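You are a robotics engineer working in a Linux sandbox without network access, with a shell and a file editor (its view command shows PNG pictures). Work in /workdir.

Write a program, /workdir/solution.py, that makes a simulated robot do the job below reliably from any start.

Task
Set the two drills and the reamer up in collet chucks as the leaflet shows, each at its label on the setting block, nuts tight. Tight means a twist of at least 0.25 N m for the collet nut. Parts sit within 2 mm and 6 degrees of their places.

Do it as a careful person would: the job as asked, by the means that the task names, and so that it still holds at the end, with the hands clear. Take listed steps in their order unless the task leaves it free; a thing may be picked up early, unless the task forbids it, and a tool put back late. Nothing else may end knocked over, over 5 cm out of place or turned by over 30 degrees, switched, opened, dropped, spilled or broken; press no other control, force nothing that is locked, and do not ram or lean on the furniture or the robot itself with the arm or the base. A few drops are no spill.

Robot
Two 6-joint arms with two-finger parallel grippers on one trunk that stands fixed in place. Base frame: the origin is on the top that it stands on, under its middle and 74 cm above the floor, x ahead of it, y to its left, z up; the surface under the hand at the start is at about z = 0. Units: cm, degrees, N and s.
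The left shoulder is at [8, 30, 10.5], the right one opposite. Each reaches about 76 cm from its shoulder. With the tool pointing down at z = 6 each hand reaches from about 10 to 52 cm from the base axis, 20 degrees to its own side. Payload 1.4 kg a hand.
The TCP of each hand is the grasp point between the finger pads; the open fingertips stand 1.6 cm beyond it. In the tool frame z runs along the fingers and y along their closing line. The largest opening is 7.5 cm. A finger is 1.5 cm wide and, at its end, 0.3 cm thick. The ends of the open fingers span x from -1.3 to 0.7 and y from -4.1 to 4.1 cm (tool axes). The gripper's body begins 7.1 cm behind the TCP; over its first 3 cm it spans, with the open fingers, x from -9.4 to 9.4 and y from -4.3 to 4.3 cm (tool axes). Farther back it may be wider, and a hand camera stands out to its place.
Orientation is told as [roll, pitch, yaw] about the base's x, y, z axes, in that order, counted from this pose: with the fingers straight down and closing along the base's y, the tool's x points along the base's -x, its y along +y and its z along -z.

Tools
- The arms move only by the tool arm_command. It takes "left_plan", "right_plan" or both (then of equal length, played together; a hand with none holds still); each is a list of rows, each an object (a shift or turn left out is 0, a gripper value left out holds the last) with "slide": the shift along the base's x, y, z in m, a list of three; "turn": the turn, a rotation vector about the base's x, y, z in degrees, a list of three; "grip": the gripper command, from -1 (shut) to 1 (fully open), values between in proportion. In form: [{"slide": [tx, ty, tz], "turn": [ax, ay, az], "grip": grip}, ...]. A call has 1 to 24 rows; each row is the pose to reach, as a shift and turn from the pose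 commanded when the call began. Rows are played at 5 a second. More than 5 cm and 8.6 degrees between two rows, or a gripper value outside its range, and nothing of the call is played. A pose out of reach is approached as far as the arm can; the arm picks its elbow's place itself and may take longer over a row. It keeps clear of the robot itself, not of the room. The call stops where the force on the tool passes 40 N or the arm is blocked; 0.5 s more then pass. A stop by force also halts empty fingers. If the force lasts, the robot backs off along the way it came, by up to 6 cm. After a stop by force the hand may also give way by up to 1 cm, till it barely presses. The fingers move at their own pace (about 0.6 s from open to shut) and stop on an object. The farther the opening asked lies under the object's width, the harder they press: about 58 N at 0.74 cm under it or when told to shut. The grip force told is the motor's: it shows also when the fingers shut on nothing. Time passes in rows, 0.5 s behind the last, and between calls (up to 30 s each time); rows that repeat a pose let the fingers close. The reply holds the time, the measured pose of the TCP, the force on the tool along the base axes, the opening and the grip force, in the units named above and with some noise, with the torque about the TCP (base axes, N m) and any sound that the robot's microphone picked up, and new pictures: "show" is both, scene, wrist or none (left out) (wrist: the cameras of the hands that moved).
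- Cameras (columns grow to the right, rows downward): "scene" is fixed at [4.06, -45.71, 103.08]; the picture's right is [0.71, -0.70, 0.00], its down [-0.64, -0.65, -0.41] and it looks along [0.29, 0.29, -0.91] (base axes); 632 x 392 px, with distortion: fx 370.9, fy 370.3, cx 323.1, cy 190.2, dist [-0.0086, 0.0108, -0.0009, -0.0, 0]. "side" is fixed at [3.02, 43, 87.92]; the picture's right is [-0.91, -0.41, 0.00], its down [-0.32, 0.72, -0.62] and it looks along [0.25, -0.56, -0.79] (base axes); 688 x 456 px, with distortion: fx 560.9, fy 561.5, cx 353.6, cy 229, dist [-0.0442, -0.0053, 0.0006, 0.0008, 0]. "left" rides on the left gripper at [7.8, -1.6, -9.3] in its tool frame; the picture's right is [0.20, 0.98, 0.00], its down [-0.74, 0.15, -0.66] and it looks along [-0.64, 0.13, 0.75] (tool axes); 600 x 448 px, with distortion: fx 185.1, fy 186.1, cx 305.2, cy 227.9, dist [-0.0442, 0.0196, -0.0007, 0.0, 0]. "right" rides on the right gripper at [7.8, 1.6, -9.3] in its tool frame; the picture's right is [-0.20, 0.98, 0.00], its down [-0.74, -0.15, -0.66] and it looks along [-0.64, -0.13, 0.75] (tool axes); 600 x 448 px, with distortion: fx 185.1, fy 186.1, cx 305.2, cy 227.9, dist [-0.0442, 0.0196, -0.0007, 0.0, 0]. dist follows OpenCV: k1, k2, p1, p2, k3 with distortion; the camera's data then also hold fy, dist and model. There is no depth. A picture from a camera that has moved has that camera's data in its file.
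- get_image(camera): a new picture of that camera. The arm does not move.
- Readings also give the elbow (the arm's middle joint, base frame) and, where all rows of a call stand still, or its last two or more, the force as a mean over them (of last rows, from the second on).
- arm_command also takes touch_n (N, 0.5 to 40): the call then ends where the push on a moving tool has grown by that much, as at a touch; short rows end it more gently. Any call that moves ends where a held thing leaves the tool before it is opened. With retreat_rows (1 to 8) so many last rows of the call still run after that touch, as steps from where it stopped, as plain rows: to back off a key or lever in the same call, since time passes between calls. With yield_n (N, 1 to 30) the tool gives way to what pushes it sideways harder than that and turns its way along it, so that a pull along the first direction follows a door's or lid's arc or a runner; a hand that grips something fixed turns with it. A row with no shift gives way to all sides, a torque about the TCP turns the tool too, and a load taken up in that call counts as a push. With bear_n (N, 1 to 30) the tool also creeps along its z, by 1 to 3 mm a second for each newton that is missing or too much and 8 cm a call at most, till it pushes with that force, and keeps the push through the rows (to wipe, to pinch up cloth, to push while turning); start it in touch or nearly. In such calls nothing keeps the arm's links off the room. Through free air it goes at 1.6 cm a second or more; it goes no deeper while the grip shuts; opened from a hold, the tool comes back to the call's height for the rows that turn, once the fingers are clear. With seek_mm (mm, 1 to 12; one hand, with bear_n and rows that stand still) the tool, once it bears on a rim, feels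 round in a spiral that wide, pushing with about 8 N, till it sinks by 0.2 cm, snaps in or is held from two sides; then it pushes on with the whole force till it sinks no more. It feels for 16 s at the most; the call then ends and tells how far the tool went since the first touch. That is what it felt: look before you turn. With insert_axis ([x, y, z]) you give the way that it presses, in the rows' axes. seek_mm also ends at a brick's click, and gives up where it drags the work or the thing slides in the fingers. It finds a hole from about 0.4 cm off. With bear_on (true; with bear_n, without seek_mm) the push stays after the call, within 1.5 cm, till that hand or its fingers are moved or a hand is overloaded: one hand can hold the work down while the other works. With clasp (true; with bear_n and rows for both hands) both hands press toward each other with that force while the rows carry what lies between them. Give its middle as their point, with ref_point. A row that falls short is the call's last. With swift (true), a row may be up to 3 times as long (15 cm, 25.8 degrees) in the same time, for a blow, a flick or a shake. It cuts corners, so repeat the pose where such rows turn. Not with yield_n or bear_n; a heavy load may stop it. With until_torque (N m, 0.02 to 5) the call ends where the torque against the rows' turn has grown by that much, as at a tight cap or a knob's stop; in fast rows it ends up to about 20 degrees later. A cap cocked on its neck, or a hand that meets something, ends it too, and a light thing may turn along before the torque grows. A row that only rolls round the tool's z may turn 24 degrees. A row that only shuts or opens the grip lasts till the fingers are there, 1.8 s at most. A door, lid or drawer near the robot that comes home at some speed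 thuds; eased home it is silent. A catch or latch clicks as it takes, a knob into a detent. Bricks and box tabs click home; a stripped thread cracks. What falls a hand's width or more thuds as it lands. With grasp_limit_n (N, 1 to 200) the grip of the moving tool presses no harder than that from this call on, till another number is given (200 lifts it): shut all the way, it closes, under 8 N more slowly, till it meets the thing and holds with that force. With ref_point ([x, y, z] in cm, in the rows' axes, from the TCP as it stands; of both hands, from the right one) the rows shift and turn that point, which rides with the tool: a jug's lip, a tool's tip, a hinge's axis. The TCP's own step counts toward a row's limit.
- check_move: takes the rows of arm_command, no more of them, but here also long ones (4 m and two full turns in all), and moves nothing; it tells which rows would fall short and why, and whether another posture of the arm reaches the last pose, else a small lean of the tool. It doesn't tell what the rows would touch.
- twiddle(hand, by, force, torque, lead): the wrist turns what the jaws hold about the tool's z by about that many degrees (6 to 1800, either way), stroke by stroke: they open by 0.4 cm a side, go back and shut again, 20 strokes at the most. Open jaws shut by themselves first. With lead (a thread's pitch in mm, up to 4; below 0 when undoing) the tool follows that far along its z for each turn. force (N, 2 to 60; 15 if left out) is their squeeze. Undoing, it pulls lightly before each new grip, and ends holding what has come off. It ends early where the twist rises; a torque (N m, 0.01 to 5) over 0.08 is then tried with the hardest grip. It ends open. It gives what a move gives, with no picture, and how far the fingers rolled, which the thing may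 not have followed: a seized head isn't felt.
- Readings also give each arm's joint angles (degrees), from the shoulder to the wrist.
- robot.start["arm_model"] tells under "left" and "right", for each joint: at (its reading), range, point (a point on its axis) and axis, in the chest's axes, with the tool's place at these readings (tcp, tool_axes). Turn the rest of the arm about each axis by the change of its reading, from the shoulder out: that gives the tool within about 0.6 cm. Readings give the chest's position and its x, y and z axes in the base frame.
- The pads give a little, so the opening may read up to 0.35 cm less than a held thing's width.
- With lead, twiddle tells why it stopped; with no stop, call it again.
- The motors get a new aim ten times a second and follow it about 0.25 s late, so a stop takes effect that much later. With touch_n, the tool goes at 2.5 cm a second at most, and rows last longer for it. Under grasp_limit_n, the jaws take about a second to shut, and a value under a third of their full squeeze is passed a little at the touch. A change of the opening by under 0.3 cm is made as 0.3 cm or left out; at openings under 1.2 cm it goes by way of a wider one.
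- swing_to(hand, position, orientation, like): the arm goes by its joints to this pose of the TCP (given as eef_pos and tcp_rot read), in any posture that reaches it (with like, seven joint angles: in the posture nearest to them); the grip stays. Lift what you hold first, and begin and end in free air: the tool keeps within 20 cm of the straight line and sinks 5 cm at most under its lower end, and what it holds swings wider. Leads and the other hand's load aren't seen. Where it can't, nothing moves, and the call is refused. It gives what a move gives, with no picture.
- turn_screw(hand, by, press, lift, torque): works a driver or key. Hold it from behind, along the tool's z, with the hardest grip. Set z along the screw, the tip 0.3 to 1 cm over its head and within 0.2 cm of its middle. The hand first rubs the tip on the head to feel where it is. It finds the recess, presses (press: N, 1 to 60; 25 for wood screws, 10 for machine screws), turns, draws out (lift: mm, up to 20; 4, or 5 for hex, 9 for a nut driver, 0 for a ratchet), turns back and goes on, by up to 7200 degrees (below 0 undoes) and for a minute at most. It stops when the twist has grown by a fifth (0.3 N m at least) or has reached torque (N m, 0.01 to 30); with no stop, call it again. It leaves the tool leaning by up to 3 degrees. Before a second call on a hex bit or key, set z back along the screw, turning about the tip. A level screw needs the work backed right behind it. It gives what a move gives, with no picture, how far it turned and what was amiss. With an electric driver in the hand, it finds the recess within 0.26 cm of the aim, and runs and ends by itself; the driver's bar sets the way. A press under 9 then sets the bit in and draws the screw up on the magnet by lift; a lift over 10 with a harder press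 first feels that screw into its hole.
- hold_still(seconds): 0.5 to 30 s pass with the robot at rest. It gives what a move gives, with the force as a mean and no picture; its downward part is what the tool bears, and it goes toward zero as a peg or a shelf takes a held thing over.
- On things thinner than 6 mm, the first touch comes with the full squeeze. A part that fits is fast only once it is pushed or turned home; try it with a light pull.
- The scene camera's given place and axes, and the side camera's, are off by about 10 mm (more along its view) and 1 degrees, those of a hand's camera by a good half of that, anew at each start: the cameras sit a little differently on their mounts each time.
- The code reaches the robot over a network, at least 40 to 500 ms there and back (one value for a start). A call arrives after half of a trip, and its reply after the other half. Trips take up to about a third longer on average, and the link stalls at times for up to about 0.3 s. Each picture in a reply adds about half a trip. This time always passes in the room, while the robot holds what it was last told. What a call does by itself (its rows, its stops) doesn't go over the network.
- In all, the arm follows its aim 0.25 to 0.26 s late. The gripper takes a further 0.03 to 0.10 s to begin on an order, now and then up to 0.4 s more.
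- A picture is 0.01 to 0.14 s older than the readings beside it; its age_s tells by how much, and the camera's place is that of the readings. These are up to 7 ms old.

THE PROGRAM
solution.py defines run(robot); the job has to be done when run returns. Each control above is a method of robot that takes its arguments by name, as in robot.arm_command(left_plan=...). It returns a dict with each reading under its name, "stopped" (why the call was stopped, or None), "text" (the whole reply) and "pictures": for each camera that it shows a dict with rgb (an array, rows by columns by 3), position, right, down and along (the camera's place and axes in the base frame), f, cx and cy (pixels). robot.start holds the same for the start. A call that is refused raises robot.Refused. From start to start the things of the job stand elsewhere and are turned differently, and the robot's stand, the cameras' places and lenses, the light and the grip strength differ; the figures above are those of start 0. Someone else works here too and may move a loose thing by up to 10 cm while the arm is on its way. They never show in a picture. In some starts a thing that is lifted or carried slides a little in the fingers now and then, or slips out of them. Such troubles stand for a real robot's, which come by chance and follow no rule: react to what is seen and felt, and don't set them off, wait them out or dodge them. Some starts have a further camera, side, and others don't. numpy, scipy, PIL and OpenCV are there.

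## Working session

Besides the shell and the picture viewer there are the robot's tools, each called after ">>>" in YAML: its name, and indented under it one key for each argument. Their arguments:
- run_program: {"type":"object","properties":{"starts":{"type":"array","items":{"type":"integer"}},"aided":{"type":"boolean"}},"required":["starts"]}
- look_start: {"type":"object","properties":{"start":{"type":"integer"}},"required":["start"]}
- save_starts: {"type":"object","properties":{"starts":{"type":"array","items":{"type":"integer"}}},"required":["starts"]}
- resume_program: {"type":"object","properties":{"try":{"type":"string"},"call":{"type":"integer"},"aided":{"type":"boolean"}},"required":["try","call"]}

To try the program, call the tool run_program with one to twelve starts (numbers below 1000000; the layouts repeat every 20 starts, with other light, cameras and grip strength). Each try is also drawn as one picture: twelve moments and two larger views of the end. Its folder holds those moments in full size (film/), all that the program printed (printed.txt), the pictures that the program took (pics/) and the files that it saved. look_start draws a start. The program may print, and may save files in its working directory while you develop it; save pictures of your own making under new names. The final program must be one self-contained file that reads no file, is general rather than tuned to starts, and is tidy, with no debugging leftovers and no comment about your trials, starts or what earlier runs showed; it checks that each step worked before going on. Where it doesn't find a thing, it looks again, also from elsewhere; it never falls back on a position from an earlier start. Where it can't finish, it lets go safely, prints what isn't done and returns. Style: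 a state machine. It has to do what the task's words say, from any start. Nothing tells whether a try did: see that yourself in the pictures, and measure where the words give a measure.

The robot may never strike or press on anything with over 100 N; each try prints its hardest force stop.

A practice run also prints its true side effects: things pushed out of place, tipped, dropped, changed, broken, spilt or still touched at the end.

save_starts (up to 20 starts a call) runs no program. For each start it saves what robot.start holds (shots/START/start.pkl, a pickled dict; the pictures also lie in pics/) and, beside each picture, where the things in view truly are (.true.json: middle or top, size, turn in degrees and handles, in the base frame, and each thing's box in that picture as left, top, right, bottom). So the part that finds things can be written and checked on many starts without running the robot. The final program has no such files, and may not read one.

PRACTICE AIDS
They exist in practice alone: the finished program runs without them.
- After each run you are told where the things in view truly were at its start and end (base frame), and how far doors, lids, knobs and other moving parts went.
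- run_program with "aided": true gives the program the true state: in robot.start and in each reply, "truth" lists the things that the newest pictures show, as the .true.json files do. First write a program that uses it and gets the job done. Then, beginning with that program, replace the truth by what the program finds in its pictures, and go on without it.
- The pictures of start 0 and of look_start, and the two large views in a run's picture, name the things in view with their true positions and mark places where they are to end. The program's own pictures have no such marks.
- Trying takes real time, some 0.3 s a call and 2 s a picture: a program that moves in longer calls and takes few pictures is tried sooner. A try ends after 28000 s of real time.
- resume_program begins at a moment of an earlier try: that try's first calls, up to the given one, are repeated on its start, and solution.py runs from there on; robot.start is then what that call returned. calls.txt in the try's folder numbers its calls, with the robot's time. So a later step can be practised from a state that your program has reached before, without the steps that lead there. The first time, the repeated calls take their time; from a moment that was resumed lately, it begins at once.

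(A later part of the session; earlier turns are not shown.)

```bash
cd /workdir; wc -l src/*; ls dev runs | head -120
```

```text
   231 src/10_geometry.py
   328 src/20_shapes.py
   197 src/30_vision.py
   144 src/40_belief.py
   141 src/45_search.py
   203 src/50_cell.py
   112 src/60_paths.py
   137 src/70_chart.py
   148 src/75_scout.py
   225 src/80_plans.py
   355 src/90_job.py
  2221 total
dev:
a1.py
a2.py
a3.py
a4.py
ba.py
brief.sh
build.sh
c1.py
c2.py
e1.py
e10.py
e11.py
e12.py
e2.py
e3.py
e4.py
e5.py
e6.py
e7.py
e8.py
e9.py
f1.py
f2.py
f3.py
f4.py
g1.pkl
g1.py
harness.py
job.py
kin.py
lib.py
mos.py
p0.py
p1.py
p2.py
p3.py
p4.py
rec.py
replay.py
sub.py
t1.py
t2.pkl
t2.py
t3.pkl
t3.py
t4.py
t5.py
t6.pkl
t6.py
t7.py
v1.py
v2.py
v3.py
v4.py
v5.py
v6.py
vis0.py
worlds.pkl
x.py

runs:
003_start0
004_start1
004_start10
004_start4
004_start8
005_start17
005_start2
006_start20
006_start25
006_start33
006_start34
006_start35
007_start11
008_start11
009_start11
010_start1
010_start31
010_start4
011_start31
012_start31
013_start31
014_start31
015_start23
015_start26
015_start29
015_start31
015_start36
015_start4
016_start36
017_start0
017_start1
017_start13
017_start17
017_start2
017_start5
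018_start12
018_start14
018_start18
018_start19
018_start24
018_start3
018_start6
018_start9
```

```bash
cd /workdir; cat src/10_geometry.py src/20_shapes.py
```

```text
import itertools
from dataclasses import dataclass, replace
from enum import Enum
from functools import cache, partial

import cv2
import numpy as np
from scipy.optimize import linear_sum_assignment
from scipy.spatial import ConvexHull, cKDTree

# ---------------------------------------------------------------- geometry (cm)

X, Y, Z = np.eye(3)
DEG = np.pi / 180
DOWN = np.diag([-1.0, 1.0, -1.0])


def vec(*values):
    return np.array(values, float)


def norm(v):
    return float(np.linalg.norm(v))


def unit(v):
    return v / max(norm(v), 1e-12)


def cross(a, b):
    return vec(a[1] * b[2] - a[2] * b[1], a[2] * b[0] - a[0] * b[2], a[0] * b[1] - a[1] * b[0])


def skew(v):
    return np.array([[0, -v[2], v[1]], [v[2], 0, -v[0]], [-v[1], v[0], 0]])


def rotation(vector):
    return cv2.Rodrigues(np.array(vector, float))[0]


def rotation_vector(R):
    sine = vec(R[2, 1] - R[1, 2], R[0, 2] - R[2, 0], R[1, 0] - R[0, 1]) / 2
    cosine = (np.trace(R) - 1) / 2
    if cosine < -0.99:
        return cv2.Rodrigues(np.array(R))[0].ravel()
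    return unit(sine) * np.arctan2(norm(sine), cosine)


def about(axis, degrees):
    return rotation(axis * degrees * DEG)


def turning(a, b):
    """The least rotation that takes direction a to direction b."""
    normal = cross(a, b)
    return rotation(unit(normal) * np.arctan2(norm(normal), a @ b))


def angle(a, b):
    return np.arctan2(norm(cross(a, b)), a @ b) / DEG


def bearing(v):
    return np.arctan2(v[1], v[0]) / DEG


def wrap(degrees, period=360):
    return (degrees + period / 2) % period - period / 2


def off_line(points, a, b):
    """The least distance from some points to the stretch from a to b."""
    shares = np.clip((points - a) @ (b - a) / ((b - a) @ (b - a)), 0, 1)
    return np.linalg.norm(points - a - np.outer(shares, b - a), axis=1).min()


class Pose:
    """A rigid placement: rotation R and position p."""
    __slots__ = ('p', 'R')

    def __init__(self, p=(0, 0, 0), R=None):
        self.p = np.array(p, float)
        self.R = np.eye(3) if R is None else R

    def __matmul__(self, other):
        if isinstance(other, Pose):
            return Pose(self.p + self.R @ other.p, self.R @ other.R)
        return np.asarray(other, float) @ self.R.T + self.p

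    @property
    def inverse(self):
        return Pose(-self.p @ self.R, self.R.T)

    @property
    def axis(self):
        return self.R[:, 2]

    def local(self, points):
        return (points - self.p) @ self.R

    def shifted(self, shift):
        return Pose(self.p + shift, self.R)

    def turned(self, R, centre):
        return Pose(centre + R @ (self.p - centre), R @ self.R)

    def nudged(self, twist):
        """Moved by a small shift and turn, both given in its own axes."""
        return Pose(self.p + self.R @ twist[:3], self.R @ rotation(twist[3:]))

    def toward(self, other, share):
        turn = rotation_vector(other.R @ self.R.T)
        return Pose(self.p + (other.p - self.p) * share, rotation(turn * share) @ self.R)

    def gap(self, other):
        """Distance and angle to another pose."""
        return norm(other.p - self.p), norm(rotation_vector(other.R @ self.R.T)) / DEG

    def twists(self):
        """Matrix taking a twist in its own axes to a twist about the origin."""
        matrix = np.zeros((6, 6))
        matrix[:3, :3] = matrix[3:, 3:] = self.R
        matrix[:3, 3:] = skew(self.p) @ self.R
        return matrix


class Solid:
    """The convex hull of some corners."""

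    def __init__(self, corners):
        self.corners = np.array(corners, float)
        self.planes = np.unique(ConvexHull(self.corners).equations.round(4), axis=0)

    @classmethod
    def box(cls, xs, ys, zs):
        return cls(list(itertools.product(xs, ys, zs)))

    @classmethod
    def cone(cls, r0, z0, r1, z1, sides=16):
        turns = np.arange(sides) * 2 * np.pi / sides
        return cls([(r * np.cos(a), r * np.sin(a), z) for r, z in ((r0, z0), (r1, z1)) for a in turns])

    def distance(self, points):
        return (points @ self.planes[:, :3].T + self.planes[:, 3]).max(-1)

    def hides(self, eye, points, grow):
        """Which points cannot be seen from the eye for this solid."""
        near = self.planes[:, :3] @ eye + self.planes[:, 3] - grow
        far = points @ self.planes[:, :3].T + self.planes[:, 3] - grow
        share = near / np.where(near == far, 1e-9, near - far)
        enter = np.where((near > 0) & (far <= 0), share, 0).max(1)
        leave = np.where((near <= 0) & (far > 0), share, 1).min(1)
        return ~((near > 0) & (far > 0)).any(1) & (enter < leave)

    def tops(self, points):
        """Its height over each of some points on the bench; zero beside it or where it hangs high."""
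        level, slope = points @ self.planes[:, :3].T + self.planes[:, 3], self.planes[:, 2]
        heights = -level / np.where(np.abs(slope) < 1e-3, 1e-3, slope)
        top, bottom = heights[:, slope > -1e-3].min(1), heights[:, slope <= -1e-3].max(1)
        return np.where((top > bottom) & (bottom < 10), top, 0)

    def cloud(self, spacing):
        """Points spread over its surface."""
        points = [self.corners]
        for a, b, c in self.corners[ConvexHull(self.corners).simplices]:
            n = int(max(norm(b - a), norm(c - a), norm(c - b)) / spacing * 2) + 1
            points.append([a + (b - a) * i / n + (c - a) * j / n
                           for i in range(n + 1) for j in range(n + 1 - i)])
        points = np.vstack(points)
        return points[np.unique(np.round(points / spacing), axis=0, return_index=True)[1]]


# ---------------------------------------------------------------- the arms' build

SIDES = {'left': 1.0, 'right': -1.0}
UPPER_ARM, FOREARM, WRIST_DROP = 26.4, vec(24.5, 0, 6.0), 7.4
WRIST_TO_TCP = vec(4.4, 0, 16.63)
JOINT_MIN = vec(-148, -88, 2, -88, 2, -118)
JOINT_MAX = vec(173, 118, 175, 88, 178, 118)


def foot(side):
    return vec(6, 30 * side, 0)


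def chain(side, q):
    """The tool's pose at these joint angles, and each joint's place and axis."""
    R = about(Z, -side * q[0])
    shoulder = foot(side) + R @ vec(2, 0, 10.5)
    hinge = R[:, 1]
    R = R @ about(Y, q[1])
    elbow = shoulder + R[:, 2] * UPPER_ARM
    R = R @ about(Y, q[2] - 90)
    knuckle = elbow + R @ FOREARM
    R = R @ about(Y, q[3] - 90)
    wrist, lean = knuckle - R[:, 2] * WRIST_DROP, side * R[:, 0]
    R = R @ about(X, side * (q[4] - 90)) @ about(Z, side * q[5]) @ DOWN
    places = np.array([foot(side), shoulder, elbow, knuckle, wrist, wrist])
    axes = np.array([-side * Z, hinge, hinge, hinge, lean, -side * R[:, 2]])
    return Pose(wrist + R @ WRIST_TO_TCP, R), places, axes


def joints_for(side, tool):
    """The joint angles for a tool pose, or None beyond the arm's length."""
    wrist = tool.p - tool.R @ WRIST_TO_TCP - foot(side)
    swing = bearing(wrist)
    M = about(Z, -swing) @ tool.R @ DOWN
    pitch = np.arctan2(M[0, 2], M[2, 2])
    out = np.hypot(wrist[0], wrist[1]) - 2 + WRIST_DROP * np.sin(pitch)
    up = wrist[2] - 10.5 + WRIST_DROP * np.cos(pitch)
    fore = norm(FOREARM)
    cosine = (out * out + up * up - UPPER_ARM ** 2 - fore ** 2) / (2 * UPPER_ARM * fore)
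    if abs(cosine) > 1:
        return None
    bend = np.arccos(cosine)
    shoulder = np.arctan2(out, up) - np.arctan2(fore * np.sin(bend), UPPER_ARM + fore * cosine)
    elbow = bend + np.arctan2(FOREARM[2], FOREARM[0])
    lean = -np.arcsin(np.clip(M[1, 2], -1, 1))
    roll = np.arctan2(M[1, 0], M[1, 1])
    return vec(-side * swing * DEG, shoulder, elbow, pitch + np.pi - shoulder - elbow,
               np.pi / 2 + side * lean, side * roll) / DEG


def slack(q):
    """Degrees left before a joint's stop, a stretched elbow or a folded wrist."""
    if q is None:
        return -180.0
    return min((q - JOINT_MIN).min(), (JOINT_MAX - q).min(), (q[2] - 25) / 2, 72 - abs(q[4] - 90))


# ---------------------------------------------------------------- what things look like
# An outline is a list of rows: a point, the direction of the edge there (the inside lies
# to its left), and how the colour changes outward (zeros: in any way).
# A skin is a list of rows: a point, the way it faces, and the tint expected there.

ANY = (0, 0, 0)
BRIGHTENS = (0.58, 0.58, 0.58)
DARKENS = (-0.58, -0.58, -0.58)
CLEAR, SOLID, SHINY, LIGHT, DARK, RED, BLUE, YELLOW = range(8)
FADES = {RED: (-0.5, 0.6, 0.6), BLUE: (0.8, 0.5, -0.3), YELLOW: (-0.45, -0.1, 0.89)}


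def line(a, b, count, change=ANY, trim=0.08):
    a, b = np.array(a, float), np.array(b, float)
    shares = np.linspace(trim, 1 - trim, count)[:, None]
    return np.hstack([a + (b - a) * shares, np.tile(np.r_[unit(b - a), change], (count, 1))])


def ring(radius, z, count, change=ANY, centre=(0, 0), span=(0, 360)):
    a = (span[0] + (span[1] - span[0]) * (np.arange(count) + 0.5) / count) * DEG
    return np.c_[centre[0] + radius * np.cos(a), centre[1] + radius * np.sin(a), z + 0 * a,
                 -np.sin(a), np.cos(a), 0 * a, np.tile(change, (count, 1))]


def polygon(corners, spacing, change=ANY, trim=0.08):
    corners = np.array(corners, float)
    return np.vstack([line(a, b, int(norm(b - a) / spacing) + 2, change, trim)
                      for a, b in zip(corners, np.roll(corners, -1, 0))])


def rectangle(xs, ys, z, spacing, change=ANY, trim=0.08):
    corners = [(xs[0], ys[0], z), (xs[1], ys[0], z), (xs[1], ys[1], z), (xs[0], ys[1], z)]
    return polygon(corners, spacing, change, trim)


def flanks(eye, r0, z0, r1, z1, count, change=ANY):
    """The two sides of a cone's silhouette."""
    cosine = (r0 + (r1 - r0) / (z1 - z0) * (eye[2] - z0)) / max(np.hypot(eye[0], eye[1]), 1e-6)
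    if abs(cosine) > 0.95:
        return np.zeros((0, 9))
    sides = []
    for sign in (1, -1):
        a = np.arctan2(eye[1], eye[0]) + sign * np.arccos(cosine)
        ends = [(r * np.cos(a), r * np.sin(a), z) for r, z in ((r0, z0), (r1, z1))]
        sides.append(line(*ends[::sign], count, change, 0.12))
    return np.vstack(sides)


def face(rows, tint, facing=Z):
    """Skin at the points of an outline, all facing one way."""
    return np.c_[rows[:, :3], np.tile(np.r_[facing, tint], (len(rows), 1))]


def wall(rows, tint, rise=0):
    """Skin at the points of a level outline, facing outward and so many degrees upward."""
    facing = np.cross(rows[:, 3:6], Z) * np.cos(rise * DEG) + Z * np.sin(rise * DEG)
    return np.c_[rows[:, :3], facing, np.full(len(rows), tint)]


def sphere(count):
    z, a = np.linspace(-1, 1, count), np.arange(count) * 2.39996
    return np.c_[np.sqrt(1 - z * z) * np.cos(a), np.sqrt(1 - z * z) * np.sin(a), z]


SIGHT_LINES = sphere(160)


class Shape:
    """Solids, skin, fixed edges, round flanks and rims; z is the axis, the origin at the bottom."""

    def __init__(self, solids, skin, edges, cones=(), rims=(), round=False):
        self.solids, self.cones, self.round = solids, cones, round
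        self.skin, self.edges = np.vstack(skin), np.vstack(edges)
        self.rims = np.vstack(rims) if rims else np.zeros((0, 9))
        self.corners = np.vstack([solid.corners for solid in solids])
        self.centre = (self.corners.min(0) + self.corners.max(0)) / 2
        self.reach = np.linalg.norm(self.corners - self.centre, axis=1).max()
        self.height = self.corners[:, 2].max()
        self.cloud = np.vstack([solid.cloud(0.6 if self.reach < 20 else 1.5) for solid in solids])
        self.shown = np.array([self.showing(way) for way in SIGHT_LINES], np.float32)

    def showing(self, way):
        """How much each point of the skin counts when seen from one direction."""
        points, halo = self.skin[:, :3], self.skin[:, 6] == CLEAR
        ends = points - way * 50 * halo[:, None] + way * 0.45 * ~halo[:, None]
        covered = np.any([np.where(halo, solid.hides(way * 900, ends, 0.15), solid.hides(way * 900, ends, -0.1))
                          for solid in self.solids], 0)
        return ~covered * np.where(halo, 1, np.maximum(self.skin[:, 3:6] @ way, 0))

    def outline(self, eye):
        """Rims count only where they are silhouette: the side faces one way, the end the other."""
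        outward = np.cross(self.rims[:, 3:6], Z)
        sight = eye - self.rims[:, :3]
        upward = np.where(self.rims[:, 2] > self.rims[:, 2].mean(), 1, -1) if len(self.rims) else 1
        end_seen = sight[:, 2] * upward > 0
        rims = self.rims[((outward * sight).sum(1) > 0) != end_seen].copy()
        rims[eye[2] < rims[:, 2], 3:6] *= -1
        return np.vstack([self.edges, rims] + [flanks(eye, *cone) for cone in self.cones])


SOCKET_PITCH, BLOCK_TOP = 8.5, 4.8
COLOURS = (RED, BLUE, YELLOW)
SHANK, CHUCK_LENGTH, COLLET_LENGTH, TOOL_LENGTH, NUT_HEIGHT = 4.0, 9.0, 3.5, 10.5, 2.5


class BlockShape(Shape):
    RAILS, RAIL_TOP = ((-2.92, -2.22), (2.22, 2.92)), 5.6

    def __init__(self):
        xs, ys, z = (-13, 13), (-4.95, 3.35), BLOCK_TOP
        solids = [Solid.box(xs, ys, (0, z)), Solid.box((-16.2, 16.2), (-2.6, 1.6), (0, 1.2))]
        solids += [Solid.box((-12.8, 12.8), rail, (z, self.RAIL_TOP)) for rail in self.RAILS]
        skin = [face(line((-12, y, self.RAIL_TOP), (12, y, self.RAIL_TOP), 5), DARK) for y in (-2.55, 2.55)]
        skin += [face(line((-12, 0, z), (12, 0, z), 6, trim=0), LIGHT), wall(rectangle((-14, 14), (-6, 4.4), z, 5), CLEAR, 45)]
        edges = [rectangle(xs, ys, z, 1.0)]
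        for k, colour in enumerate(COLOURS):
            x, y = (k - 1) * SOCKET_PITCH - 3.02, -3.94
            skin.append(face(ring(0.3, z, 8, centre=(x, y)), colour))
            edges.append(ring(1.02, z, 14, centre=((k - 1) * SOCKET_PITCH, 0)))
            edges.append(rectangle((x - 0.75, x + 0.75), (y - 0.82, y + 0.82), z, 0.6, FADES[colour], 0.2))
        super().__init__(solids, skin, edges)

    def outline(self, eye):
        rails = []
        for front, back in self.RAILS:
            low = BLOCK_TOP if eye[1] < front else self.RAIL_TOP
            high = BLOCK_TOP if eye[1] > back else self.RAIL_TOP
            rails += [line((-12.8, front, low), (12.8, front, low), 22, BRIGHTENS, 0.03),
                      line((12.8, back, high), (-12.8, back, high), 22, BRIGHTENS, 0.03)]
        return np.vstack([self.edges] + rails)


def chuck_shape():
    half = np.arcsin(2.1 / 2.5) / DEG
    x, top = 2.5 * np.cos(half * DEG), 5.5
    arcs = ((-half, half), (180 - half, 180 + half))
    rim = [(2.5 * np.cos(a * DEG), 2.5 * np.sin(a * DEG)) for arc in arcs for a in np.linspace(*arc, 7)]
    solids = [Solid.cone(0.9, 0, 0.9, SHANK), Solid([(*xy, z) for xy in rim for z in (SHANK, top)]),
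              Solid.cone(1.6, top, 1.56, CHUCK_LENGTH)]
    skin = [wall(ring(1.5, 6.6, 10), SOLID), wall(ring(1.5, 8.3, 14), LIGHT), wall(ring(2.05, 4.8, 20), DARK),
            face(ring(1.95, 5.4, 14), DARK), face(ring(1.7, SHANK, 10), DARK, -Z), face(ring(1.35, 9, 8), SOLID),
            wall(ring(0.7, 0.7, 8), SHINY), wall(ring(0.7, 2.2, 8), SHINY)]
    skin += [wall(ring(*where, 10), CLEAR, rise) for *where, rise in
             ((1.6, 2.4, 0), (1.0, -0.6, -60), (3.0, 3.9, 0), (3.0, 5.7, 0), (2.2, 7.7, 0), (1.8, 9.6, 45))]
    rims = [ring(2.5, z, 11, BRIGHTENS, span=arc) for z in (SHANK, top) for arc in arcs]
    rims += [line((s * x, s * 2.1, z), (-s * x, s * 2.1, z), 5, BRIGHTENS) for z in (SHANK, top) for s in (1, -1)]
    edges = [ring(1.53, CHUCK_LENGTH, 22), ring(1.24, CHUCK_LENGTH, 22, BRIGHTENS), ring(1.58, top, 16)]
    return Shape(solids, skin, edges, [(1.6, top, 1.58, CHUCK_LENGTH, 8)], rims)


def collet_shape(bore, colour):
    solids = [Solid.cone(0.87, 0, 1.23, 2.5),
              Solid([*Solid.cone(1.23, 2.5, 1.26, 3.2).corners, *Solid.cone(1.26, 3.2, 1.12, COLLET_LENGTH).corners])]
    skin = [wall(ring((bore + 1.25) / 2, 3.45, 16), colour, 70), wall(ring(1.22, 2.85, 8), colour),
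            wall(ring(0.85, 1.2, 10), SHINY), wall(ring(1.6, 1.5, 10), CLEAR), wall(ring(1.6, 3.8, 12), CLEAR, 45)]
    fades = np.array(FADES[colour])
    edges = [ring(bore + 0.17, COLLET_LENGTH, 14, -fades), ring(1.12, COLLET_LENGTH, 22, fades),
             ring(1.26, 3.2, 22, -fades), ring(1.23, 2.48, 22, fades)]
    return Shape(solids, skin, edges, [(0.87, 0, 1.21, 2.4, 4)], round=True)


def tool_shape(radius, tint):
    skin = [wall(ring(radius / 2, z, 6), tint) for z in np.arange(0.5, TOOL_LENGTH)]
    skin += [wall(ring(radius + 0.6, z, 8), CLEAR) for z in (1, 3, 5, 7, 9)]
    skin += [wall(ring(0.2, z, 3), CLEAR, rise) for z, rise in ((-0.6, -90), (TOOL_LENGTH + 0.6, 90))]
    return Shape([Solid.cone(radius, 0, radius, TOOL_LENGTH - 0.2, 8)], skin, [np.zeros((0, 9))],
                 [(radius, 0, radius, 5.5, 12), (radius, 5.5, radius, 10, 8)],
                 [ring(radius, 0, 12), ring(radius * 0.9, TOOL_LENGTH - 0.2, 12)], round=True)


def nut_shape():
    skin = [face(ring(1.5, 2.4, 14), DARK), face(ring(0.9, 2.4, 6), DARK), wall(ring(1.9, 1.2, 14), DARK),
            wall(ring(2.5, 2.7, 14), CLEAR, 45), wall(ring(2.5, -0.2, 14), CLEAR, -45), wall(ring(2.6, 1.2, 14), CLEAR)]
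    return Shape([Solid.cone(2.03, 0, 2.03, NUT_HEIGHT - 0.15)], skin, [ring(0.84, NUT_HEIGHT, 14)],
                 [(2.02, 0, 2.02, 2.35, 5, BRIGHTENS)], [ring(2.02, 0, 30, BRIGHTENS), ring(2.02, 2.35, 30)], round=True)


def box_halo(xs, ys, top):
    xs, ys = np.add(xs, (-0.8, 0.8)), np.add(ys, (-0.8, 0.8))
    return np.vstack([wall(rectangle(xs, ys, top + 0.5, 3), CLEAR, 45), wall(rectangle(xs, ys, -0.3, 3), CLEAR, -45)])


CHUCK_HOLES = [vec(x, 0, 0.6) for x in (-7.74, 0, 7.74)]
COLLET_HOLES = [vec(x, -3, 0.45) for x in (-6.2, 0, 6.2)]
TOOL_HOLES = [vec(x, 3, 0.4) for x in (-6.2, 0, 6.2)]


def chuck_stand_shape():
    xs, ys, top = (-11, 11), (-3.5, 3.5), 4.6
    skin = [face(rectangle((-10.2, 10.2), (-2.7, 2.7), top, 2), LIGHT), box_halo(xs, ys, top),
            wall(rectangle(xs, ys, 1, 4), SOLID)]
    edges = [rectangle(xs, ys, top, 1.0), rectangle(xs, ys, 0, 1.5)]
    edges += [ring(1.06, top, 12, BRIGHTENS, hole) for hole in CHUCK_HOLES]
    return Shape([Solid.box(xs, ys, (0, top))], skin, edges)


def tool_stand_shape():
    xs, high, low = (-9.5, 9.5), 3.4, 1.53
    skin = [face(rectangle((-8.7, 8.7), (0.8, 4.7), high, 2.5), LIGHT), face(rectangle((-8.7, 8.7), (-4.8, -1.2), low, 2.5), LIGHT),
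            box_halo(xs, (-5.5, 5.5), 2.5)]
    edges = [rectangle(xs, (0, 5.5), high, 1.2), rectangle(xs, (-5.5, 0), low, 1.2)]
    edges += [ring(1.08, low, 12, BRIGHTENS, hole) for hole in COLLET_HOLES]
    return Shape([Solid.box(xs, (0, 5.5), (0, high)), Solid.box(xs, (-5.5, 5.5), (0, low))], skin, edges)


def leaflet_shape():
    sheet = np.array([(-21, -9.65, 0), (21, -9.65, 0), (21, 3.6, 26.5), (-21, 3.6, 26.5)])
    inner = sheet.mean(0) + (sheet - sheet.mean(0)) * 0.92
    skin = [face(polygon(inner, 4), LIGHT, unit(vec(0, -2, 1))), wall(line((-21, -11, 0), (21, -11, 0), 14), CLEAR, -45)]
    skin += [wall(line((x, -9 if x > 0 else -5, 1), (x, -5 if x > 0 else -9, 1), 4), CLEAR) for x in (-22.3, 22.3)]
    return Shape([Solid([*sheet, (-21, 9.65, 0), (21, 9.65, 0)])], skin, [polygon(sheet, 1.5)])


def robot_stand_shape():
    solids = [Solid.cone(5, 0, 4.6, 12), Solid([*Solid.cone(3.5, 10, 3.5, 11).corners, *Solid.cone(3.5, 69, 3.5, 70).corners - 20 * X])]
    for side in SIDES.values():
        solids += [Solid(Solid.box((-4, 4), (-10.2, 10.2), (0, 1)).corners + foot(side)),
                   Solid(Solid.cone(4.6, 0, 4.6, 8).corners + foot(side))]
    return Shape(solids, [np.zeros((0, 7))], [np.zeros((0, 9))])


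ROBOT_STAND = robot_stand_shape()
BLOCK, CHUCK, NUT = BlockShape(), chuck_shape(), nut_shape()
CHUCK_STAND, TOOL_STAND, LEAFLET = chuck_stand_shape(), tool_stand_shape(), leaflet_shape()
TOOL_RADII = (0.6, 0.4, 0.5)
COLLETS = [collet_shape(radius, colour) for radius, colour in zip(TOOL_RADII, COLOURS)]
TOOLS = [tool_shape(radius, tint) for radius, tint in zip(TOOL_RADII, (YELLOW, DARK, LIGHT))]


@dataclass(frozen=True)
class Hold:
    """The height on a part's axis at which the pads take it, how far beyond the TCP, and the opening there."""
    height: float
    depth: float
    width: float

    @property
    def opening(self):
        return self.width + 2.1

    def fits(self, width):
        return abs(width - self.width) < 0.2 + 0.08 * self.width

    def grasp(self, azimuth, pitch):
        """The tool's pose in the part's frame, leaning from its axis toward the azimuth."""
        R = about(Z, azimuth) @ about(Y, -pitch) @ DOWN
        return Pose(Z * self.height - R[:, 2] * self.depth, R)


@dataclass(eq=False)
class Kind:
    """A kind of part: how it is held, and how it sits in a chuck."""
    name: str
    shape: Shape
    holds: tuple       # the first is the one for setting it in
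    seat: float        # the height of its foot above the chuck's foot
    entry: float       # how far above its seat it meets what it goes into
    least: float       # the likeness from which a picture is taken to show it


NUT_HOLD = Hold(1.5, 0.8, 4.05)
CHUCK_KIND = Kind('chuck', CHUCK, (Hold(7.6, 0.35, 3.18), Hold(4.75, 0.2, 4.6), Hold(2.2, 0.3, 1.75)), 0.0, SHANK, 0.5)
NUT_KIND = Kind('nut', NUT, (NUT_HOLD,), 8.56, 7.6, 0.55)
COLLET_KINDS = [Kind(size + ' collet', shape, (Hold(3.1, 0.8, 2.45),), 6.65, 2.35, 0.38)
                for size, shape in zip(('large', 'small', 'medium'), COLLETS)]
TOOL_KINDS = [Kind(name, shape, (Hold(6.8, 0.0, 2 * radius - 0.12),), 5.65, 4.5, 0.3)
              for name, shape, radius in zip(('spot drill', 'twist drill', 'reamer'), TOOLS, TOOL_RADII)]
STEPS = ([CHUCK_KIND] * 3, COLLET_KINDS, TOOL_KINDS, [NUT_KIND] * 3)


class HandShape:
    """The gripper in the tool frame; the left one mirrors the right."""
    # Finger (-1 or 1), the ends of a silhouette edge, points on it, least opening that shows it.
    EDGES = ((-1, (0.77, -2.0, -4.64), (0.77, -0.68, -1.47), 10, 0),
             (-1, (0.75, -0.54, -0.72), (0.76, -0.21, 1.08), 5, 0),
             (-1, (0.63, -2.29, -6.51), (0.65, -2.27, -5.1), 5, 0),
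             (-1, (-1.15, -0.01, 0.71), (-4.85, -0.23, -3.4), 10, 3),
             (-1, (0.61, -0.07, 1.42), (0.5, -0.05, 1.48), 2, 3),
             (1, (0.74, 0.19, 1.08), (0.73, 0.52, -0.73), 5, 0),
             (1, (0.75, 0.67, -1.48), (0.77, 2.39, -5.66), 12, 0),
             (1, (-6.05, 0.22, -4.68), (-1.1, -0.1, 0.71), 10, 6),
             (1, (0.6, -0.05, 1.42), (0.7, 0.1, 1.35), 2, 3),
             (1, (0.0, 2.29, -6.27), (-3.0, 2.32, -6.25), 6, 6))
    TIP = Solid([(0.75, 0, 1.55), (0.75, 0.2, 1.55), (-0.4, 0, 1.55), (-0.4, 0.2, 1.55),
                 (0.75, 0, -1.1), (0.75, 0.6, -1.1), (-2.8, 0, -1.1), (-2.8, 0.6, -1.1)])
    ROOT = Solid([(0.75, 0, -1.1), (0.75, 0.6, -1.1), (-2.8, 0, -1.1), (-2.8, 0.6, -1.1),
                  (0.75, 2.4, -5.3), (-6.6, 2.4, -5.3), (-6.6, 0, -5.3),
                  (0.75, 0, -7.2), (0.75, 2.4, -7.2), (-8, 0, -7.2), (-8, 2.4, -7.2)])
    BODY = (Solid.box((-9.5, 0.8), (-4.4, 4.4), (-10.2, -6.3)), Solid.box((-7.5, -1.3), (-3.1, 3.1), (-20, -10)))

    BALLS = np.array([(0, 0, -2), (-4, 0, -7), (6, 0, -9.3)])

    def __init__(self, side):
        self.mirror = vec(1, -side, 1)
        self.camera = Solid([*Solid.box((5.9, 9.8), (-0.3, 3.5), (-11.6, -7.5)).corners * self.mirror,
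                             *Solid.box((0, 1), (-1, 1), (-13, -9)).corners])
        self.width = 7.5
        self.solids = ()

    def outline(self, eye):
        rows = []
        for finger, a, b, count, least in self.EDGES:
            if self.width >= least:
                ends = (np.array([b, a]) + finger * self.width / 2 * Y) * self.mirror
                rows.append(line(*ends[::int(self.mirror[1])], count, BRIGHTENS, 0))
        return np.vstack(rows)

    def extremes(self, width):
        """The corners of the fingertips, and those of all the rest."""
        tips, roots = (np.vstack([(solid.corners + width / 2 * Y) * (1, sign, 1) for sign in (1, -1)])
                       for solid in (self.TIP, self.ROOT))
        return tips, np.vstack([roots, self.camera.corners, *(solid.corners for solid in self.BODY)])

    def gaps(self, points, width):
        """How far points given in the tool frame are from the gripper."""
        folded = np.c_[points[:, 0], np.abs(points[:, 1]) - width / 2, points[:, 2]]
        return np.min([solid.distance(folded) for solid in (self.TIP, self.ROOT)] +
                      [solid.distance(points) for solid in (*self.BODY, self.camera)], 0)

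    def hides(self, eye, points, grow):
        hidden = np.any([solid.hides(eye, points, grow) for solid in self.BODY], 0)
        for finger in (1, -1):
            flip, shift = vec(1, finger, 1), self.width / 2 * Y
            for solid in (self.TIP, self.ROOT):
                hidden |= solid.hides(eye * flip - shift, points * flip - shift, grow)
        return hidden
```

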